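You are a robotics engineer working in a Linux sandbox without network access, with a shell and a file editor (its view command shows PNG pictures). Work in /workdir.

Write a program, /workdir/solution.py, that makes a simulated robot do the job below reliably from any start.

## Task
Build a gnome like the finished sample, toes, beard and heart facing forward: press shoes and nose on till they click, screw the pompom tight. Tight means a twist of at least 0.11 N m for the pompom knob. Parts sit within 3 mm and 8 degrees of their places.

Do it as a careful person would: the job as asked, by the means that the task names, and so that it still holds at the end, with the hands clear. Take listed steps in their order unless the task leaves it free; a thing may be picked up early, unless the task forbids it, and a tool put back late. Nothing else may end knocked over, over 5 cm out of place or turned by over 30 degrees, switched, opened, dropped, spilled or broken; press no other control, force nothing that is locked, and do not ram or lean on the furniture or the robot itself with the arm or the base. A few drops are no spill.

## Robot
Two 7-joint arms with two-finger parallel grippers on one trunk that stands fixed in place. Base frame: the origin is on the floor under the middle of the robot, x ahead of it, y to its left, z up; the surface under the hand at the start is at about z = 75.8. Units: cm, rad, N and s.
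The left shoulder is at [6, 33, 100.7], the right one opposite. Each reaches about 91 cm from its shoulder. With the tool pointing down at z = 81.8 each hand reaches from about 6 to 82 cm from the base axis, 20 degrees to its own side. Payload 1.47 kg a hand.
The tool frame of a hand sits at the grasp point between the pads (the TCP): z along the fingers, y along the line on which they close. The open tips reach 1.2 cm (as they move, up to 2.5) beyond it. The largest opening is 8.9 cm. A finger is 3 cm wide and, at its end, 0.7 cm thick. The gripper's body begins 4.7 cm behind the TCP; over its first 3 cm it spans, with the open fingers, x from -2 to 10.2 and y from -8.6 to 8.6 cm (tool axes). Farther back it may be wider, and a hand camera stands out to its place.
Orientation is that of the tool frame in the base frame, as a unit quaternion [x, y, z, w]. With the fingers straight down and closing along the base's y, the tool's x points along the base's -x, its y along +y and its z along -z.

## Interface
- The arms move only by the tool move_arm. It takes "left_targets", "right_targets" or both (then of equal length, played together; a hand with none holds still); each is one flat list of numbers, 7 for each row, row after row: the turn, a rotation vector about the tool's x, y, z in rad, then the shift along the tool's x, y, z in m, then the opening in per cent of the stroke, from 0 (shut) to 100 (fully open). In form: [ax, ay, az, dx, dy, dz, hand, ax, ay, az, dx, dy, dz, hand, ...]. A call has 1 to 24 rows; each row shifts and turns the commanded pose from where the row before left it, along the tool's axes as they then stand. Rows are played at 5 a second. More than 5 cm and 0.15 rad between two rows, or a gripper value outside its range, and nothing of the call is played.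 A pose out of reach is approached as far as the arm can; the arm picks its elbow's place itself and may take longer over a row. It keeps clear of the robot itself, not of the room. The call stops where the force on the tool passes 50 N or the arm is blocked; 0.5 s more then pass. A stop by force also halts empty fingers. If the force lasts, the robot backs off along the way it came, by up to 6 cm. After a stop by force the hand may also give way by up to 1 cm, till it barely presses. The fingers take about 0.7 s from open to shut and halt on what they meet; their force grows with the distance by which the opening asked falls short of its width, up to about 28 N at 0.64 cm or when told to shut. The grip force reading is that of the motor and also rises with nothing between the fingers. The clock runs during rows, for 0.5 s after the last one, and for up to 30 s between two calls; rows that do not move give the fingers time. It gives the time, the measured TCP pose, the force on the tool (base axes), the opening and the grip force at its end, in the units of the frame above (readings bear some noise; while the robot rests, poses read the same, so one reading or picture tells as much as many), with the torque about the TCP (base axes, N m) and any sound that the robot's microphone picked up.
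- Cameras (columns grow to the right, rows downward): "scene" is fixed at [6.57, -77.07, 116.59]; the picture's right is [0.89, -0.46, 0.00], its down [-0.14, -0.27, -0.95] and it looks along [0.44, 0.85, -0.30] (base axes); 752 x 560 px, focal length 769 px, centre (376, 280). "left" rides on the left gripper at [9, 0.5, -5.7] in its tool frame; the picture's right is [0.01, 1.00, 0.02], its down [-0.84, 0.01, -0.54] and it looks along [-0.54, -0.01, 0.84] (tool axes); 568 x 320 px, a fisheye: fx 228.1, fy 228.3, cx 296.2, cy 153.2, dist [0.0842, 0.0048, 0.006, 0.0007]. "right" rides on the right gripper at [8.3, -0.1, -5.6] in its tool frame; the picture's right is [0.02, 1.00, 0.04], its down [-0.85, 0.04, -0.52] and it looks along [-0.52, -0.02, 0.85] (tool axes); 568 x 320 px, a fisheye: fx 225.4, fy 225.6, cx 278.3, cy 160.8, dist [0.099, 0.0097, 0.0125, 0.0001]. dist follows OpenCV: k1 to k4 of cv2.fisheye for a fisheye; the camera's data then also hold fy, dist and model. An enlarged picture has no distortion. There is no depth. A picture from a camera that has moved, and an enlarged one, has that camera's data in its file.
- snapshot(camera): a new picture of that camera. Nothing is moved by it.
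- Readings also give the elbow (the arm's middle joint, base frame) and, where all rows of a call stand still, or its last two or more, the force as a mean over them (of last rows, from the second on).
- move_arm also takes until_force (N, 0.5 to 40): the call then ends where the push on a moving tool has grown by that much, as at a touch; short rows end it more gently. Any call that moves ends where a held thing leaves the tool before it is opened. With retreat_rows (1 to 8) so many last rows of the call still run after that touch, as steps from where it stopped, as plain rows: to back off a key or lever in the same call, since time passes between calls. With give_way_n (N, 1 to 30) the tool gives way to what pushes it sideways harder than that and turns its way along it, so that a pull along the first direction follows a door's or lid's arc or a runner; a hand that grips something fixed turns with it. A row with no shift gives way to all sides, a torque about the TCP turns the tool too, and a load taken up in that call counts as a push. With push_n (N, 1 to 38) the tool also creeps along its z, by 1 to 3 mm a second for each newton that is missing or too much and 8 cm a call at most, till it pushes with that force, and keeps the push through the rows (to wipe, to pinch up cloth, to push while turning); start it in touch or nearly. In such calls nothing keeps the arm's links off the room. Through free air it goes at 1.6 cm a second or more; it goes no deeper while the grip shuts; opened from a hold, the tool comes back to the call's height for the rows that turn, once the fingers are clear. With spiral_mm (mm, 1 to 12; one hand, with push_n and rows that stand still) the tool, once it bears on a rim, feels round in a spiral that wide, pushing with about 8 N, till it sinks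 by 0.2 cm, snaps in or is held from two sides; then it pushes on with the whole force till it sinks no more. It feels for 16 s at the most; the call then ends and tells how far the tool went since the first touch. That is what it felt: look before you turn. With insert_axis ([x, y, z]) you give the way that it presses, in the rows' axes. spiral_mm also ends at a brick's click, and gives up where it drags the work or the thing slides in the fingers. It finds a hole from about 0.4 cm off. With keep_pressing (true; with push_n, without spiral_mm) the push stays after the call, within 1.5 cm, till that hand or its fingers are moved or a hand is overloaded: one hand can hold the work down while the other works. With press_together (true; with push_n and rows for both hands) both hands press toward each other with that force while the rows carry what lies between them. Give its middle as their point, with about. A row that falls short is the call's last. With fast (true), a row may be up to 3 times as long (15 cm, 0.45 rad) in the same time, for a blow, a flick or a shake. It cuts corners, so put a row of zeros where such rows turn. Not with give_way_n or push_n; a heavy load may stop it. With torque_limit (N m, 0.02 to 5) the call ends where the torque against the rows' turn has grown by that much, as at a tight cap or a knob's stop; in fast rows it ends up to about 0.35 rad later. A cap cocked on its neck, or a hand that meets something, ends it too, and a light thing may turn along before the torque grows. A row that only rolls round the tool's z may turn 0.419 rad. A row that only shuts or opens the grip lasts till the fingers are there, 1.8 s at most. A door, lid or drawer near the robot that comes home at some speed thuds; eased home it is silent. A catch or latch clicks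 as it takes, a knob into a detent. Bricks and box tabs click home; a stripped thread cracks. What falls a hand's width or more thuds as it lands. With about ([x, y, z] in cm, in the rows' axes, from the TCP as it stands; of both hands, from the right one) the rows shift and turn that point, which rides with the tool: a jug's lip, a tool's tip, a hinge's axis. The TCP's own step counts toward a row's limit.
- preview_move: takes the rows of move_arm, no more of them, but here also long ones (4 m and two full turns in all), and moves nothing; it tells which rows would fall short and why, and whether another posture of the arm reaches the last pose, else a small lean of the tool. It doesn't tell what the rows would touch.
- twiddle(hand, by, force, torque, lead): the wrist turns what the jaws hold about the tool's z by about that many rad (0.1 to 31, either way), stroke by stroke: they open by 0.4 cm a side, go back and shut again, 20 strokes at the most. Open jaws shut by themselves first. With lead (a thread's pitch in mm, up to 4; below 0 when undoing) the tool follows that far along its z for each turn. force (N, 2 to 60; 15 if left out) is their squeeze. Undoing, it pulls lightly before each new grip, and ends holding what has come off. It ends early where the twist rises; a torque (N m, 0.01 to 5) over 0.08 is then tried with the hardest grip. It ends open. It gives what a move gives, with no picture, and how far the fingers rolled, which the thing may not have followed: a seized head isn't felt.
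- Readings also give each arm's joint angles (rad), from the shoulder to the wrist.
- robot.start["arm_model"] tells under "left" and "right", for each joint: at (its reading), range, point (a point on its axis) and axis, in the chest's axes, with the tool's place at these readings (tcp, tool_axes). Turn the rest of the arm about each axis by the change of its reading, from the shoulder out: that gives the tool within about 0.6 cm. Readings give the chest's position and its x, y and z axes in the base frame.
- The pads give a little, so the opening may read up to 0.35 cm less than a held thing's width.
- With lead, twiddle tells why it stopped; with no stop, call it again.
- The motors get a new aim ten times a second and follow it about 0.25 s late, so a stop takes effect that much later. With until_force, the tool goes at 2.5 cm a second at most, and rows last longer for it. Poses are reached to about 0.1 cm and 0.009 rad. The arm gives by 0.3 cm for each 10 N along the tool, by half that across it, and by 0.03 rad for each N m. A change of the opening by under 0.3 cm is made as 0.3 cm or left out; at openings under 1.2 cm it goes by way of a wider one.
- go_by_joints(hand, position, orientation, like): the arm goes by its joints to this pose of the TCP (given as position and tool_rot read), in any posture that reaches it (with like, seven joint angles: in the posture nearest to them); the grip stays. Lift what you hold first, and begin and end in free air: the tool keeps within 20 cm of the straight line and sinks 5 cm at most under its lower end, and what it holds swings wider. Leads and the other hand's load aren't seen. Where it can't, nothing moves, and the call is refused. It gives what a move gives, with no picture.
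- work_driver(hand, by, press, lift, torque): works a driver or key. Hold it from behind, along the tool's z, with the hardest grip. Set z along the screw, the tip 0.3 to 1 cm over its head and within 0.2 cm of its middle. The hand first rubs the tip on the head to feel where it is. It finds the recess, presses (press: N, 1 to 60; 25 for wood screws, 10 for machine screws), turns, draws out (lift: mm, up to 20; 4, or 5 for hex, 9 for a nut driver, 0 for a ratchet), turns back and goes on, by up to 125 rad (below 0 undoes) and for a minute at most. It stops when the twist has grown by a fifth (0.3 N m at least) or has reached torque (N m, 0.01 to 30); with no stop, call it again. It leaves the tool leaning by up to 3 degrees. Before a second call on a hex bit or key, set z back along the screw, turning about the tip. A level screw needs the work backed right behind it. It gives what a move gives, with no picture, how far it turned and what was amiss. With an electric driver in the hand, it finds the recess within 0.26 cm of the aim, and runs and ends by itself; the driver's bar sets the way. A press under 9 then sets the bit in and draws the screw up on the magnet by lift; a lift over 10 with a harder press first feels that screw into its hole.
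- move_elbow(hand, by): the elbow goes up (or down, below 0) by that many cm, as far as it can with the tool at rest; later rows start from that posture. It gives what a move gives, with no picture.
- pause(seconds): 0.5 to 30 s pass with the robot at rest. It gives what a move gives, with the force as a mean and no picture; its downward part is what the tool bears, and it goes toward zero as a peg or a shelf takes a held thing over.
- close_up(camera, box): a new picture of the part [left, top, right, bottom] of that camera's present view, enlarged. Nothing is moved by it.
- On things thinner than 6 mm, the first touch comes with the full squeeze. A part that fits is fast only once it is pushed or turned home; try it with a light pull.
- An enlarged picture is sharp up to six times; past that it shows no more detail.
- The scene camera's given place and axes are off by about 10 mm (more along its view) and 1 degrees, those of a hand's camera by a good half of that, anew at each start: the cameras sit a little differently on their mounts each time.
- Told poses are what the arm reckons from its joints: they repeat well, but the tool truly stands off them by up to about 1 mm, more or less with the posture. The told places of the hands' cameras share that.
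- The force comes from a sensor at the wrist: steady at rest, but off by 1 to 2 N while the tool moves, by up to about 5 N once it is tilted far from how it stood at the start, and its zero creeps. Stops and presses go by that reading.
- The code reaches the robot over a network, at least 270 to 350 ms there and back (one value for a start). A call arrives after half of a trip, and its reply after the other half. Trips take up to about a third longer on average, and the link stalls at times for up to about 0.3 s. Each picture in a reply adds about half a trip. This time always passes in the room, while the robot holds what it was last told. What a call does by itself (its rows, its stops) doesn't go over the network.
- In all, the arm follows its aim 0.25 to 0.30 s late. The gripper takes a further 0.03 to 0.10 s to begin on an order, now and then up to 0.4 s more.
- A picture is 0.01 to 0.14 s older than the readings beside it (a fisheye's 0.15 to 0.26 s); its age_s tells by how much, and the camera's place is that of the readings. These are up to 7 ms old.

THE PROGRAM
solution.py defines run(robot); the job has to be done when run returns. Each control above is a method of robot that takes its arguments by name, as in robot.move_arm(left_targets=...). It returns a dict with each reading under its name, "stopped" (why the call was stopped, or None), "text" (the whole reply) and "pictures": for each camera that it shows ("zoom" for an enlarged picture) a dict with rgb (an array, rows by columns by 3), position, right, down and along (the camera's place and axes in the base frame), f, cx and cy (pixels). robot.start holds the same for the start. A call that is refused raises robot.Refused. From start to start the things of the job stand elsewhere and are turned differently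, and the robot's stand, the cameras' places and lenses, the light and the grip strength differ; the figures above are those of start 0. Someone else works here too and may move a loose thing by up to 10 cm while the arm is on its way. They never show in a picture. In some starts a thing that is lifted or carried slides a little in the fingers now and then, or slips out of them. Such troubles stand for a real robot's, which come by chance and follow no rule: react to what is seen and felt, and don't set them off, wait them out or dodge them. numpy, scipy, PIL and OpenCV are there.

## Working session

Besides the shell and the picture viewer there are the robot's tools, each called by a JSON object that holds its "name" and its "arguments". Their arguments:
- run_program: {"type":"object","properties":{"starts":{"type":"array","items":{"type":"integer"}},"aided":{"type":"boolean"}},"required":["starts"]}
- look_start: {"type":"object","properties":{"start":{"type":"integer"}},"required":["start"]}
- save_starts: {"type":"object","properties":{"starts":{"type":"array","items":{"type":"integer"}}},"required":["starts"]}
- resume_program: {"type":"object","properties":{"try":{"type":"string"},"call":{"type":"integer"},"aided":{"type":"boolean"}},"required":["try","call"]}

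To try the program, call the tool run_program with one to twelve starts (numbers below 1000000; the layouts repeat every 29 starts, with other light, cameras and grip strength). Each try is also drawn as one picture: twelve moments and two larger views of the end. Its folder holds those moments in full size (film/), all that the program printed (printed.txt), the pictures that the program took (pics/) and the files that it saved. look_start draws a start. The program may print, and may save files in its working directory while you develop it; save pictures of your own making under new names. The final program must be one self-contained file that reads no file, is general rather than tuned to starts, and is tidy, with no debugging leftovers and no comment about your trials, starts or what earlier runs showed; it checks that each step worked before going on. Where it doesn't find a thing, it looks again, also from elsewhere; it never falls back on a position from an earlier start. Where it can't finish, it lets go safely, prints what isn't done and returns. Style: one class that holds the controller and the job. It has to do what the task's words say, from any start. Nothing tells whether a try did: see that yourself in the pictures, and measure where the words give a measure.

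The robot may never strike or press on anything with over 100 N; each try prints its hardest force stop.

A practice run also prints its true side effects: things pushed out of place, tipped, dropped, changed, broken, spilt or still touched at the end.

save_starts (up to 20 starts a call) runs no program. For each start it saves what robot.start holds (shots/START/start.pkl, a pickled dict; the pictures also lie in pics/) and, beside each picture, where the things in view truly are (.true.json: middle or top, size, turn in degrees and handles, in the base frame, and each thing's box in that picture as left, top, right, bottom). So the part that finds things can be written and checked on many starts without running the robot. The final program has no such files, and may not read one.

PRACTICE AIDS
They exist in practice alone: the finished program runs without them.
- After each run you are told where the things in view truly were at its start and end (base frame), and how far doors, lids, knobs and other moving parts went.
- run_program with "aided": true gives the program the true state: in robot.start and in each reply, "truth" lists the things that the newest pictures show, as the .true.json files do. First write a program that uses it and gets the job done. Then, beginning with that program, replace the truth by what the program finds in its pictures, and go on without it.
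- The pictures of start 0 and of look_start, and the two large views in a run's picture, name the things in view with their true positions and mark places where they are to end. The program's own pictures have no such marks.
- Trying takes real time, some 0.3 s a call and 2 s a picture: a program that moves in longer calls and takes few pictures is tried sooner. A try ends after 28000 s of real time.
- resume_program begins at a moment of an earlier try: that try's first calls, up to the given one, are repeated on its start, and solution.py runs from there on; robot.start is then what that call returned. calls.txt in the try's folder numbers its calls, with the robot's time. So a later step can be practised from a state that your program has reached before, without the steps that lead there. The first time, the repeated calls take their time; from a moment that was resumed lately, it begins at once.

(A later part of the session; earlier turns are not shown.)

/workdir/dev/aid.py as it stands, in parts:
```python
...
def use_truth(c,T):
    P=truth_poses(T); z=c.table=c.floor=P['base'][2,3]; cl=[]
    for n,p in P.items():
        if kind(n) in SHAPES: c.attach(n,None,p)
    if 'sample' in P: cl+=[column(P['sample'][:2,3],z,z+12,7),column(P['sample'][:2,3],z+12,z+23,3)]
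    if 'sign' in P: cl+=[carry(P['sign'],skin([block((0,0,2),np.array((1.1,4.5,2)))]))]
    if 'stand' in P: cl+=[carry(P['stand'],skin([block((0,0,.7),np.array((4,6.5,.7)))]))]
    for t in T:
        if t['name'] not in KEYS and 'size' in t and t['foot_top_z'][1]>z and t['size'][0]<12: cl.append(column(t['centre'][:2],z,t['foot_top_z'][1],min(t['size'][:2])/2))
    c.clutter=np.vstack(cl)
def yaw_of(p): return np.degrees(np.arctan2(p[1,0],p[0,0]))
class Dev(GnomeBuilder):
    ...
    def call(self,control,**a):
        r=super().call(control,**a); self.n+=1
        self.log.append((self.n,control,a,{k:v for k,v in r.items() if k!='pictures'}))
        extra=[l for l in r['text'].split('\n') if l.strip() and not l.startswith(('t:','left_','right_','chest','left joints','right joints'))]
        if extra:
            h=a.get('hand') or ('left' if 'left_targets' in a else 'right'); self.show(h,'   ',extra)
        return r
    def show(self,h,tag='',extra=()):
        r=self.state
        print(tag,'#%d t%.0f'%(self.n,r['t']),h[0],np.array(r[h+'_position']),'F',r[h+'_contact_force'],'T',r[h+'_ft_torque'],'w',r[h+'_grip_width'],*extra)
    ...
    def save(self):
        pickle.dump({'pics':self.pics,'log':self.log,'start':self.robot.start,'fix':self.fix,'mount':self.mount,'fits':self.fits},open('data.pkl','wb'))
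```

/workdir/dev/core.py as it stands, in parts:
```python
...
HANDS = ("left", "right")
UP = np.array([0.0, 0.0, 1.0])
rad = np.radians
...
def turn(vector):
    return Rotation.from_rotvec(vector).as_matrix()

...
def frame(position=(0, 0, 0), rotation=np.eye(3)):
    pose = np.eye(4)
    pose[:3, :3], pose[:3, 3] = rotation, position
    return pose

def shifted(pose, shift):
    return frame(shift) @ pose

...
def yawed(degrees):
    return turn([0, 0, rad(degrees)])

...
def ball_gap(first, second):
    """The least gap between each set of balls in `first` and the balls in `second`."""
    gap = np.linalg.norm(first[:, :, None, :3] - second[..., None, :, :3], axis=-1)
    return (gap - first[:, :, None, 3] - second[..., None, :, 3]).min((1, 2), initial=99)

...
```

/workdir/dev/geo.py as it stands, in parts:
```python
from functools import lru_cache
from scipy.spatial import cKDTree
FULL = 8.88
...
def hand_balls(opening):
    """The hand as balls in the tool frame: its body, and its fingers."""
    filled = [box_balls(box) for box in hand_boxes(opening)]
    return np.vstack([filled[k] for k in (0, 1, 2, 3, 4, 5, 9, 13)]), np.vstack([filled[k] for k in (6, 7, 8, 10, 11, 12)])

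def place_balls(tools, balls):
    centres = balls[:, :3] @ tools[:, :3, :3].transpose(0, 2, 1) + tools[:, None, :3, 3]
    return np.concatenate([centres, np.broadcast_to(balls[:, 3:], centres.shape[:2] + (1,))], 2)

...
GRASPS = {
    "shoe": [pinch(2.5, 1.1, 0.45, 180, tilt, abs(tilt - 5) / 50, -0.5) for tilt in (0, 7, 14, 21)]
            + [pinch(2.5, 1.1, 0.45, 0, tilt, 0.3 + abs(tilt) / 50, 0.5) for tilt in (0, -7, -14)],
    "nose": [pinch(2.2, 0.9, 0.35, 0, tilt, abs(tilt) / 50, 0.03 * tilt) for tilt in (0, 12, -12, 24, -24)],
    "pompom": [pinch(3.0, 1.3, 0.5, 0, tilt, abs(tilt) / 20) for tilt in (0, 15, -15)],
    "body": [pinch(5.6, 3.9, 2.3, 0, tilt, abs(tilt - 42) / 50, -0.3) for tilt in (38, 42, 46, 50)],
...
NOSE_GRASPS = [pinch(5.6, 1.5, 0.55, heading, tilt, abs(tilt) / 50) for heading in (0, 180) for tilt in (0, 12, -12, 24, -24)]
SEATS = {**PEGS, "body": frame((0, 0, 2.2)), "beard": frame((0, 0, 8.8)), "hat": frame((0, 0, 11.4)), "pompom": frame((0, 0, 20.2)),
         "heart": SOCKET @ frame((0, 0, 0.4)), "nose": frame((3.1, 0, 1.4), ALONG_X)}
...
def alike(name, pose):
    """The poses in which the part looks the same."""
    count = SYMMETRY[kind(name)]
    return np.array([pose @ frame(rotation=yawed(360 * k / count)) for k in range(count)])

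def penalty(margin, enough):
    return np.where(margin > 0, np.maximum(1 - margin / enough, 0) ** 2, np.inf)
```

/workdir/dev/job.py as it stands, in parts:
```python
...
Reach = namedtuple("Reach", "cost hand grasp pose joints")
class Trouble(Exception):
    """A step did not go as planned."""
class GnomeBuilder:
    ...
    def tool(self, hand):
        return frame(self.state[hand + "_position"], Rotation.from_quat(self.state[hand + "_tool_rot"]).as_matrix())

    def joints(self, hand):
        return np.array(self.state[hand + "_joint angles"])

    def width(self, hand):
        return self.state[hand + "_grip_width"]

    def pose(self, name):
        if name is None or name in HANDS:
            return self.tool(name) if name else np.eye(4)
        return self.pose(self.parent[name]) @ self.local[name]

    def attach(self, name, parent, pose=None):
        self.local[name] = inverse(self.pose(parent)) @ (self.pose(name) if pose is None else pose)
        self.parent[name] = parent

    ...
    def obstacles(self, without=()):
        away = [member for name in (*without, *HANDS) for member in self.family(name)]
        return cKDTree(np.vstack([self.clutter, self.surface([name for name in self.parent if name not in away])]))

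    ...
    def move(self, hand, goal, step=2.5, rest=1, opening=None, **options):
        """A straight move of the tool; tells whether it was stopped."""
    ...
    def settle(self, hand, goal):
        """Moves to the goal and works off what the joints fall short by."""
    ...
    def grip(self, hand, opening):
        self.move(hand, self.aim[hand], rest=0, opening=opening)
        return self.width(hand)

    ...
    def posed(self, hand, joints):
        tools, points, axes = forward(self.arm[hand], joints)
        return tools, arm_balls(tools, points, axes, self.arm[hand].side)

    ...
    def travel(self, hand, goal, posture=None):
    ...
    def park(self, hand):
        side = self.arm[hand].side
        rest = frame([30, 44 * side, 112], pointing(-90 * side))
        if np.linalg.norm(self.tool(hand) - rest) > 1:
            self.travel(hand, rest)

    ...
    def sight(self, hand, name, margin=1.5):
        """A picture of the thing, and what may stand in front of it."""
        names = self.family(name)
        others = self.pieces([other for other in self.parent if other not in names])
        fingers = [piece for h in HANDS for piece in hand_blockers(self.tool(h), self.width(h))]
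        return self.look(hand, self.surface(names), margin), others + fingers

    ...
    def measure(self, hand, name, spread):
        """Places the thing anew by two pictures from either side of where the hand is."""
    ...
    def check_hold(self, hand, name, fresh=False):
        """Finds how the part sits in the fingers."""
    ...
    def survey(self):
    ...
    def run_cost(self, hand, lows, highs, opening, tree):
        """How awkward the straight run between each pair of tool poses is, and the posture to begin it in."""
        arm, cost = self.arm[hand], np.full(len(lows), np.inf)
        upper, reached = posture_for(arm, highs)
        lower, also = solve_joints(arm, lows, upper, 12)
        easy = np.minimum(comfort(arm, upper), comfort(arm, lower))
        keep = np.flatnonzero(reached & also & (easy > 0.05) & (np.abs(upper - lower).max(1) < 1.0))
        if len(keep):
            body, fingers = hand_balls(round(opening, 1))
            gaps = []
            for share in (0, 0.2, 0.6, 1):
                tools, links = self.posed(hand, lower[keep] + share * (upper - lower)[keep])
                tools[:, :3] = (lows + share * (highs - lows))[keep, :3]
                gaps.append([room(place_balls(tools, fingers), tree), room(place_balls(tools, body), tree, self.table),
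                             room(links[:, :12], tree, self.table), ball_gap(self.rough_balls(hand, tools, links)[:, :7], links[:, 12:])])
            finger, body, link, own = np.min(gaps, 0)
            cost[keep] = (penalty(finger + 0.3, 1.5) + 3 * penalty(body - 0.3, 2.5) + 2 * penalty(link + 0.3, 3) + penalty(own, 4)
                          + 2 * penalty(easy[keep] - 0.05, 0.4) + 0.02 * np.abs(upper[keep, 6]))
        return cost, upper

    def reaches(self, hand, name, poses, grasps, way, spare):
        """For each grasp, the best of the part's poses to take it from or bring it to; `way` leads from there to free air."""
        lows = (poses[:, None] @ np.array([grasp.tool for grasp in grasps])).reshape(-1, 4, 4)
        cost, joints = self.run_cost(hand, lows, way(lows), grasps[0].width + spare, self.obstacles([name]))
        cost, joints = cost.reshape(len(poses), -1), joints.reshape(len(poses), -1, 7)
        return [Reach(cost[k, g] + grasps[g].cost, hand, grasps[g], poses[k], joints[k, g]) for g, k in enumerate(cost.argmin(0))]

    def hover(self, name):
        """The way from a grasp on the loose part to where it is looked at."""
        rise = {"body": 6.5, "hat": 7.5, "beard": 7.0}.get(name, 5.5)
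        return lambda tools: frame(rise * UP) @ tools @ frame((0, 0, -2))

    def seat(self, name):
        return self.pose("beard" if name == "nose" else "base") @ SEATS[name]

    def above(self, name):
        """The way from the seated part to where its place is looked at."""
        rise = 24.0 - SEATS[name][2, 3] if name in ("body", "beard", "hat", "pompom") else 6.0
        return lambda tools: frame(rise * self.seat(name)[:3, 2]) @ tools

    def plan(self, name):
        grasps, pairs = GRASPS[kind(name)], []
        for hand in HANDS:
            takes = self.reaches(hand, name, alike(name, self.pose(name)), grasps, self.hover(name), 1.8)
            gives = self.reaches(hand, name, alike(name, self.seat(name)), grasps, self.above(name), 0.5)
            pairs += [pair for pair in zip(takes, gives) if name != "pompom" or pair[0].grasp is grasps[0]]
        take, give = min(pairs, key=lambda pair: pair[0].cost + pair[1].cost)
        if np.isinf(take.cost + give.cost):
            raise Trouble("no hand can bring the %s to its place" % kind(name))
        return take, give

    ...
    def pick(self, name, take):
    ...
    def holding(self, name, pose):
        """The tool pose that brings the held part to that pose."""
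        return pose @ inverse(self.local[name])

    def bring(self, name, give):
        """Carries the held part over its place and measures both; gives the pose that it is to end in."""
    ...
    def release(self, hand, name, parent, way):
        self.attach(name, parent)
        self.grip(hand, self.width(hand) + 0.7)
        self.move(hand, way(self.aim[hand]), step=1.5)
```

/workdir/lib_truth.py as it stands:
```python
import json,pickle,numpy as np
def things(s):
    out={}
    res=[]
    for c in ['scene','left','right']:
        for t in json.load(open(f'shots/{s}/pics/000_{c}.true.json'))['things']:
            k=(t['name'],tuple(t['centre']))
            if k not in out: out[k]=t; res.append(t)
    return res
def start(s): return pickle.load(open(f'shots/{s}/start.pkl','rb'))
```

```bash
cd /workdir/dev; sed -i 's/penalty(finger + 0.3, 1.5)/penalty(finger + 0.1, 1.2)/; s/self.above(name), 0.5)/self.above(name), 0.2)/' job.py
cat >> job.py <<'E'

    def spots(self, spacing):
        """Places on the table among the things that lay there."""
        grid = np.stack(np.meshgrid(np.arange(20, 85, spacing), np.arange(-55, 45, spacing)), -1).reshape(-1, 2)
        grid = grid[(grid @ self.bench[:, :2].T + self.bench[:, 2]).max(1) < 0]
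        return np.c_[grid, np.full(len(grid), self.table)]

    def plan_meeting(self):
        """Where the hands can bring beard and nose together, and how each takes its part."""
        plans, tree = [], self.obstacles(["beard", "nose"])
        for holder, presser in (HANDS, HANDS[::-1]):
            takes = self.reaches(holder, "beard", self.pose("beard")[None], NOSE_GRASPS, self.hover("beard"), 1.8)
            fetches = self.reaches(presser, "nose", alike("nose", self.pose("nose")), GRASPS["nose"], self.hover("nose"), 1.8)
            pairs = []
            for take, fetch, spin in product(takes, fetches, (0, 180)):
                if take.cost + fetch.cost < np.inf:
                    nose = SEATS["nose"] @ frame(rotation=yawed(spin))
                    first = place_balls(take.grasp.tool[None], np.vstack(hand_balls(5.6)))
                    second = place_balls((nose @ fetch.grasp.tool)[None], np.vstack(hand_balls(2.2)))[0]
                    pairs.append((take.cost + fetch.cost + 2 * penalty(ball_gap(first, second)[0] - 0.4, 2) + spin / 900, take, fetch, nose))
            if not pairs:
                continue
            cost, take, fetch, nose = min(pairs, key=lambda pair: pair[0])
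            side = self.arm[holder].side
            places = np.array([frame(spot + height * UP, yawed(yaw - 90 * side) @ turn([0, -rad(pitch), 0]))
                               for spot, height, yaw, pitch in product(self.spots(7), (9, 15, 22, 29), (-50, -25, 0, 25, 50), (20, 45))])
            places = places[tree.query(places[:, :3, 3])[0] > 8]
            holds, first = self.run_cost(holder, places @ take.grasp.tool, shifted(places @ take.grasp.tool, 2 * UP), 5.6, tree)
            presses, second = self.run_cost(presser, places @ nose @ fetch.grasp.tool, places @ frame((6, 0, 0)) @ nose @ fetch.grasp.tool, 2.2, tree)
            apart = ball_gap(self.posed(holder, first)[1], self.posed(presser, second)[1])
            costs = cost + holds + presses + penalty(apart - 3, 6) + 0.04 * (places[:, 2, 3] - self.table)
            k = costs.argmin()
            plans.append((costs[k], take, fetch, Reach(0, holder, take.grasp, places[k], first[k]), Reach(0, presser, fetch.grasp, places[k] @ nose, second[k])))
        best = min(plans, key=lambda plan: plan[0], default=[np.inf])
        if np.isinf(best[0]):
            raise Trouble("the hands cannot bring beard and nose together")
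        return best[1:]
E
sed -i 's/^from functools import lru_cache/from functools import lru_cache\nfrom itertools import product/' geo.py
sed -i 's/^    c.clutter=np.vstack(cl)/    c.clutter=np.vstack(cl); c.bench=ConvexHull([c.pose(n)[:2,3] for n in c.parent]).equations/' aid.py
cat > e5.py <<'E'
def steps(c,h,axis,n,d,limit):
    f0=np.array(c.state[h+'_contact_force']); p0=c.tool(h)[:3,3]; o=''
    for k in range(n):
        c.move(h,shifted(c.aim[h],-d*axis),rest=1)
        f=np.array(c.state[h+'_contact_force'])-f0
        o+=' %.2f:%.0f'%((p0-c.tool(h)[:3,3])@axis,f@axis)
        if f@axis>limit: break
    print('  steps',o)
def run(robot):
    c=Dev(robot)
    try:
        c.survey(); use_truth(c,robot.start['truth'])
        for n in ('shoe1','shoe2','body','nose','beard','heart','hat','pompom'):
            print('==',n,'#%d'%c.n)
            if n=='nose':
                take,fetch,hold,give=c.plan_meeting(); print(hold.pose,take.grasp.tool[:3,2],fetch.grasp.tool[:3,2])
                c.pick('nose',fetch); c.pick('beard',take); home=c.pose('beard'); home=shifted(home,-7*UP)
                c.travel(hold.hand,c.holding('beard',hold.pose),hold.joints)
                c.check_hold(hold.hand,'beard')
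                take=fetch
            else:
                take,give=c.plan(n); c.pick(n,take)
            h=give.hand; seat=c.bring(n,give); goal=c.holding(n,seat); axis=seat[:3,2]
            if n in ('shoe1','shoe2','nose'):
                c.settle(h,shifted(goal,1.2*axis)); c.show(h,'over'); c.sight(h,n)
                steps(c,h,axis,20,0.15,38); c.show(h,'pressed'); print('  left to go',(c.pose(n)[:3,3]-seat[:3,3])@axis)
                c.move(h,shifted(c.tool(h),0.1*axis)); c.show(h,'eased')
                try: c.check_hold(h,n)
                except Trouble as e: print(e)
                c.release(h,n,'beard' if n=='nose' else 'base',c.above(n))
                if n=='nose':
                    c.grip(h,FULL); c.measure(h,'nose',[.001,.001,.001,.1,.1,.3,.01]); print(c.local['nose'])
                    c.park(h); h=hold.hand; c.check_hold(h,'beard')
                    g=c.holding('beard',home); c.travel(h,shifted(g,7*UP)); c.settle(h,shifted(g,1.8*UP)); c.move(h,shifted(g,-0.3*UP),step=0.2,until_force=5); c.show(h,'back'); print('  left to go',c.pose('beard')[2,3]-home[2,3])
                    c.release(h,'beard',None,c.hover('beard'))
                    continue
            elif n=='heart':
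                c.settle(h,shifted(goal,2.1*axis)); c.show(h,'over'); c.sight(h,n)
                steps(c,h,axis,16,0.2,12); print('  left to go',(c.pose(n)[:3,3]-seat[:3,3])@axis)
                c.move(h,c.tool(h)); c.release(h,n,'base',lambda t: t@frame((0,0,-6)))
            elif n=='pompom':
                c.settle(h,shifted(goal,1.6*axis)); c.show(h,'over'); c.sight(h,n)
                steps(c,h,axis,12,0.12,5); print('  left to go',(c.pose(n)[:3,3]-seat[:3,3])@axis)
                for k in range(4):
                    r=c.call('twiddle',hand=h,by=25,lead=1.25,force=20,torque=0.16); c.aim[h]=c.tool(h)
                    if r['stopped']: break
                c.opening[h]=c.width(h); c.release(h,n,'base',c.above(n))
            else:
                top=21.45-SEATS[n][2,3]
                c.settle(h,shifted(goal,(top+0.3)*axis)); c.show(h,'over'); c.sight(h,n)
                steps(c,h,axis,6,0.25,5)
                c.move(h,shifted(goal,0.6*axis),step=1,until_force=10); c.show(h,'down')
                steps(c,h,axis,8,0.15,4); print('  left to go',(c.pose(n)[:3,3]-seat[:3,3])@axis)
                c.release(h,n,'base',c.above(n))
            c.attach(n,'base',seat); c.grip(h,FULL)
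            try: c.measure(h,'base',[0.003, 0.003, 0.03, 0.3, 0.3, 0.15, 0.01])
            except Trouble as e: print(e)
        for h in HANDS: c.park(h)
    finally: c.save()
E
cat > mk.sh <<'E'
#!/bin/sh
cd /workdir/dev; cat core.py vis.py geo.py job.py aid.py $1 > ../solution.py
E
chmod +x mk.sh; ./mk.sh e5.py
cat > t_meet.py <<'E'
import sys; sys.path.insert(0,'/workdir')
for f in 'core vis geo job aid'.split(): exec(open(f'/workdir/dev/{f}.py').read())
import os; os.chdir('/workdir')
from lib_truth import things,start
class R: pass
for s in map(int,sys.argv[1:]) if sys.argv[1:] else range(29):
    r=R(); r.start=start(s); c=GnomeBuilder(r); use_truth(c,things(s)); t=time.time()
    for n in ('shoe1','shoe2','body'): c.attach(n,'base',c.seat(n))
    try:
        a,b,h,g=c.plan_meeting(); print(s,h.hand,h.pose[:3,3]-c.table*UP,h.pose[:3,0],a.grasp.tool[:3,2],b.grasp.tool[:3,2],h.joints.round(1),g.joints.round(1),'%.1fs'%(time.time()-t))
    except Trouble as e: print(s,e)
E
sed -i 's/^def shifted(pose, shift):/def shifted(pose, shift):/' core.py; python t_meet.py 0 1 4 8 10 11 22
```

```text
0 left [48.  8.  9.] [-0.542 -0.455  0.707] [ 0.  0. -1.] [ 0.  0. -1.] [0.2 0.5 0.  1.7 0.6 1.5 0.7] [-0.1 -0.1  0.9  2.6 -0.  -0.2  0.2] 5.8s
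1 left [48. 15.  9.] [-0.72  -0.604  0.342] [ 0.  0. -1.] [ 0.  0. -1.] [0.2 0.2 0.  2.  0.3 1.1 0.8] [ 1.   0.5  0.   2.6  0.4 -1.2 -0. ] 4.3s
4 right [ 48. -13.   9.] [-0.72   0.604  0.342] [ 0.  0. -1.] [ 0.  0. -1.] [0.3 0.2 0.  2.  0.3 1.2 0.8] [ 1.   0.4  0.   2.7  0.3 -1.1 -0. ] 5.5s
8 left [62.  8.  9.] [-0.72  -0.604  0.342] [-0.208  0.    -0.978] [ 0.  0. -1.] [0.4 0.6 0.  1.4 0.1 1.2 1. ] [ 0.6  0.5  0.   2.4 -0.2 -1.   0. ] 1.4s
10 left [55. 22.  9.] [-0.542 -0.455  0.707] [ 0.  0. -1.] [-0.208  0.    -0.978] [-0.1  0.7  0.   1.3  0.4  1.8  0.6] [ 1.2  0.4 -0.3  2.1  0.5 -0.4 -0.2] 2.3s
11 left [ 55. -13.   9.] [-0.542 -0.455  0.707] [-0.407  0.    -0.914] [ 0.  0. -1.] [0.6 0.9 0.  0.9 0.3 1.5 1.3] [ 0.5 -0.3 -0.2  2.6  1.3  0.2 -1.5] 1.1s
22 the hands cannot bring beard and nose together
```

{"name": "run_program", "arguments": {"starts": [0], "aided": true}}

```text
start 0: the program ran to its end; ended at 877 s after 512 calls; force stops 0; side effects: none; picture: runs/008_start0/film.png
truly, at the start (base frame, cm): log slice base middle [54.8, -3.2, 86.6], turned -36.0 degrees; gnome body middle [45.9, -26.7, 79.1], turned 22.0 degrees; gnome beard middle [51.1, 24.3, 81.8], turned -86.0 degrees; gnome hat middle [40.3, -18.7, 80.2], turned 97.0 degrees; heart pick middle [41.4, 16.9, 76.4], turned -32.0 degrees; gnome shoe middle [61.8, -27.5, 76.9], turned 178.0 degrees; gnome shoe middle [31.2, 25.2, 76.9], turned -10.0 degrees; gnome nose middle [43.1, 3.6, 76.8], turned -110.0 degrees; pompom knob middle [41.3, 25.4, 77.2], turned -176.0 degrees; finished sample gnome middle [43.0, 45.6, 87.3], turned -71.0 degrees; sample sign middle [31.3, 36.0, 77.8], turned -33.0 degrees; drying stand middle [50.7, 21.9, 79.9], turned -100.0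 degrees; small wooden heart middle [67.5, 3.7, 76.7], turned 62.0 degrees; hot glue stick middle [63.7, 23.9, 76.7], turned 120.0 degrees; pliers middle [67.0, 35.5, 76.9], turned 137.0 degrees; round pin dish middle [68.7, 45.1, 77.0], turned 107.0 degrees
truly, at the end (base frame, cm): log slice base middle [54.4, -2.5, 86.6], turned -58.0 degrees; gnome body middle [54.4, -2.4, 81.3], turned -57.0 degrees; gnome beard middle [53.9, -2.6, 83.8], turned -56.0 degrees; gnome hat middle [54.4, -2.4, 91.6], turned 107.0 degrees; heart pick middle [49.8, -18.2, 76.4], turned 107.0 degrees; gnome shoe middle [51.1, -6.9, 79.1], turned -57.0 degrees; gnome shoe middle [49.0, -3.5, 79.1], turned -55.0 degrees; gnome nose middle [55.5, 16.7, 74.3], turned 10.0 degrees; pompom knob middle [54.4, -2.4, 97.5], turned -11.0 degrees; finished sample gnome middle [43.0, 45.6, 87.3], turned -71.0 degrees; sample sign middle [31.3, 36.0, 77.8], turned -33.0 degrees; heat tool switch middle [37.3, 74.6, 81.4], slid to 0.0 (shut 0.0, open 1.3)
truly, parts that move: heat tool switch slides from 0 (shut) to 13 (open) mm: 0 at the start, 0 to 0 on the way, 0 at the end
 -0.015 sup 0.80 len 9
over #395 t576 r [57.35 -8.95 84.88] F [0.6, -0.9, 1.8] T [-0.1, 0.19, 0.12] w 0.6
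  steps  0.01:3 0.02:5 0.07:8 0.09:11 0.08:12
  left to go 2.0375043302261444
    #404 t588 r [ 54.4  -13.1   87.14] F [0.6, -1.3, 1.6] T [-0.07, 0.18, 0.15] w 1.27 heard: thud, thud
 fit36 #410 base None [54.51 -3.18 75.84] -125.3 d [0.16 0.04 0.16] [0.  0.  0.2] sw -0.005 sup 0.53 len 141
the base is not where it was
== hat #410
 fit37 #421 hat None [ 40.41 -18.8   75.95] 127.0 d [-0.15 -0.02  0.15] [ 0.1 -0.1  0. ] sw 0.013 sup 0.99 len 65
 fit38 #427 hat left [ 40.39 -18.85  75.97] 127.7 d [-0.02  0.04  0.01] [-0.   0.5  0.7] sw -0.024 sup 0.85 len 24
 fit39 #436 base None [54.6  -3.12 75.94] -125.0 d [0.06 0.07 0.27] [0.  0.1 0.5] sw -0.000 sup 0.70 len 109
 fit40 #437 hat left [54.75 -2.99 99.61] 159.5 d [ 0.    0.05 -0.08] [ 0.   1.6 -0.1] sw -0.024 sup 0.89 len 26
over #441 t642 l [ 54.87  -3.12 104.34] F [-0.6, 0.2, -0.1] T [-0.02, -0.11, -0.01] w 4.12
  steps  0.20:0 0.48:-0 0.70:-0 0.96:-0 1.22:-0 1.50:0
down #449 t654 l [54.93 -3.06 94.64] F [-1.3, -1.0, -0.8] T [0.0, -0.01, -0.01] w 4.07
  steps  0.04:1 0.30:1 0.39:1 0.59:1 0.60:3 0.60:6
  left to go 0.04364443066108899
 fit41 #463 base None [54.65 -3.15 75.94] -125.0 d [-0.    0.06 -0.01] [-0.3 -0.2  0. ] sw 0.010 sup 0.67 len 121
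== pompom #463
 fit42 #471 pompom None [41.4  25.37 75.93] 169.0 d [-0.1   0.01  0.13] [ 0. -0.  0.] sw 0.000 sup 1.00 len 19
 fit43 #476 pompom left [41.41 25.35 75.91] 168.7 d [-0.02  0.01 -0.02] [ 0.   0.  -0.3] sw -0.001 sup 0.99 len 7
 fit44 #484 base None [54.59 -3.12 75.9 ] -124.8 d [ 0.01 -0.07 -0.03] [-0.1 -0.1  0.1] sw 0.007 sup 0.68 len 126
 fit45 #485 pompom left [54.93 -3.14 99.95] 145.1 d [ 0.02 -0.01 -0.03] [-0.   0.3  0. ] sw -0.002 sup 0.94 len 6
over #486 t706 l [ 54.92  -3.12 100.74] F [-0.6, -0.1, -0.1] T [0.03, -0.11, 0.0] w 2.93
  steps  0.12:0 0.23:0 0.34:0 0.44:1 0.56:1 0.86:-1 0.86:-0 0.87:2 0.87:4 0.87:5 0.89:7
  left to go 0.72383628748104
    #499 t783 l [54.68 -3.17 99.7 ] F [0.0, 0.1, 0.4] T [-0.01, -0.01, -0.01] w 4.4 fingers rolled: 18.675 strokes: 7
    #500 t844 l [ 54.56  -2.84 100.28] F [-0.1, 0.0, 0.5] T [0.01, -0.03, 0.0] w 4.33 fingers rolled: 15.708 strokes: 6
    #501 t860 l [ 54.63  -2.48 101.29] F [-0.2, -0.3, 1.5] T [0.06, -0.05, -0.02] w 0.0 fingers rolled: 0.0 strokes: 0 stopped: the grip shut on nothing
 fit46 #509 base None [54.41 -2.41 76.  ] -124.9 d [-0.48 -0.55  0.1 ] [ 0.3  0.3 -0. ] sw 0.006 sup 0.59 len 105
```

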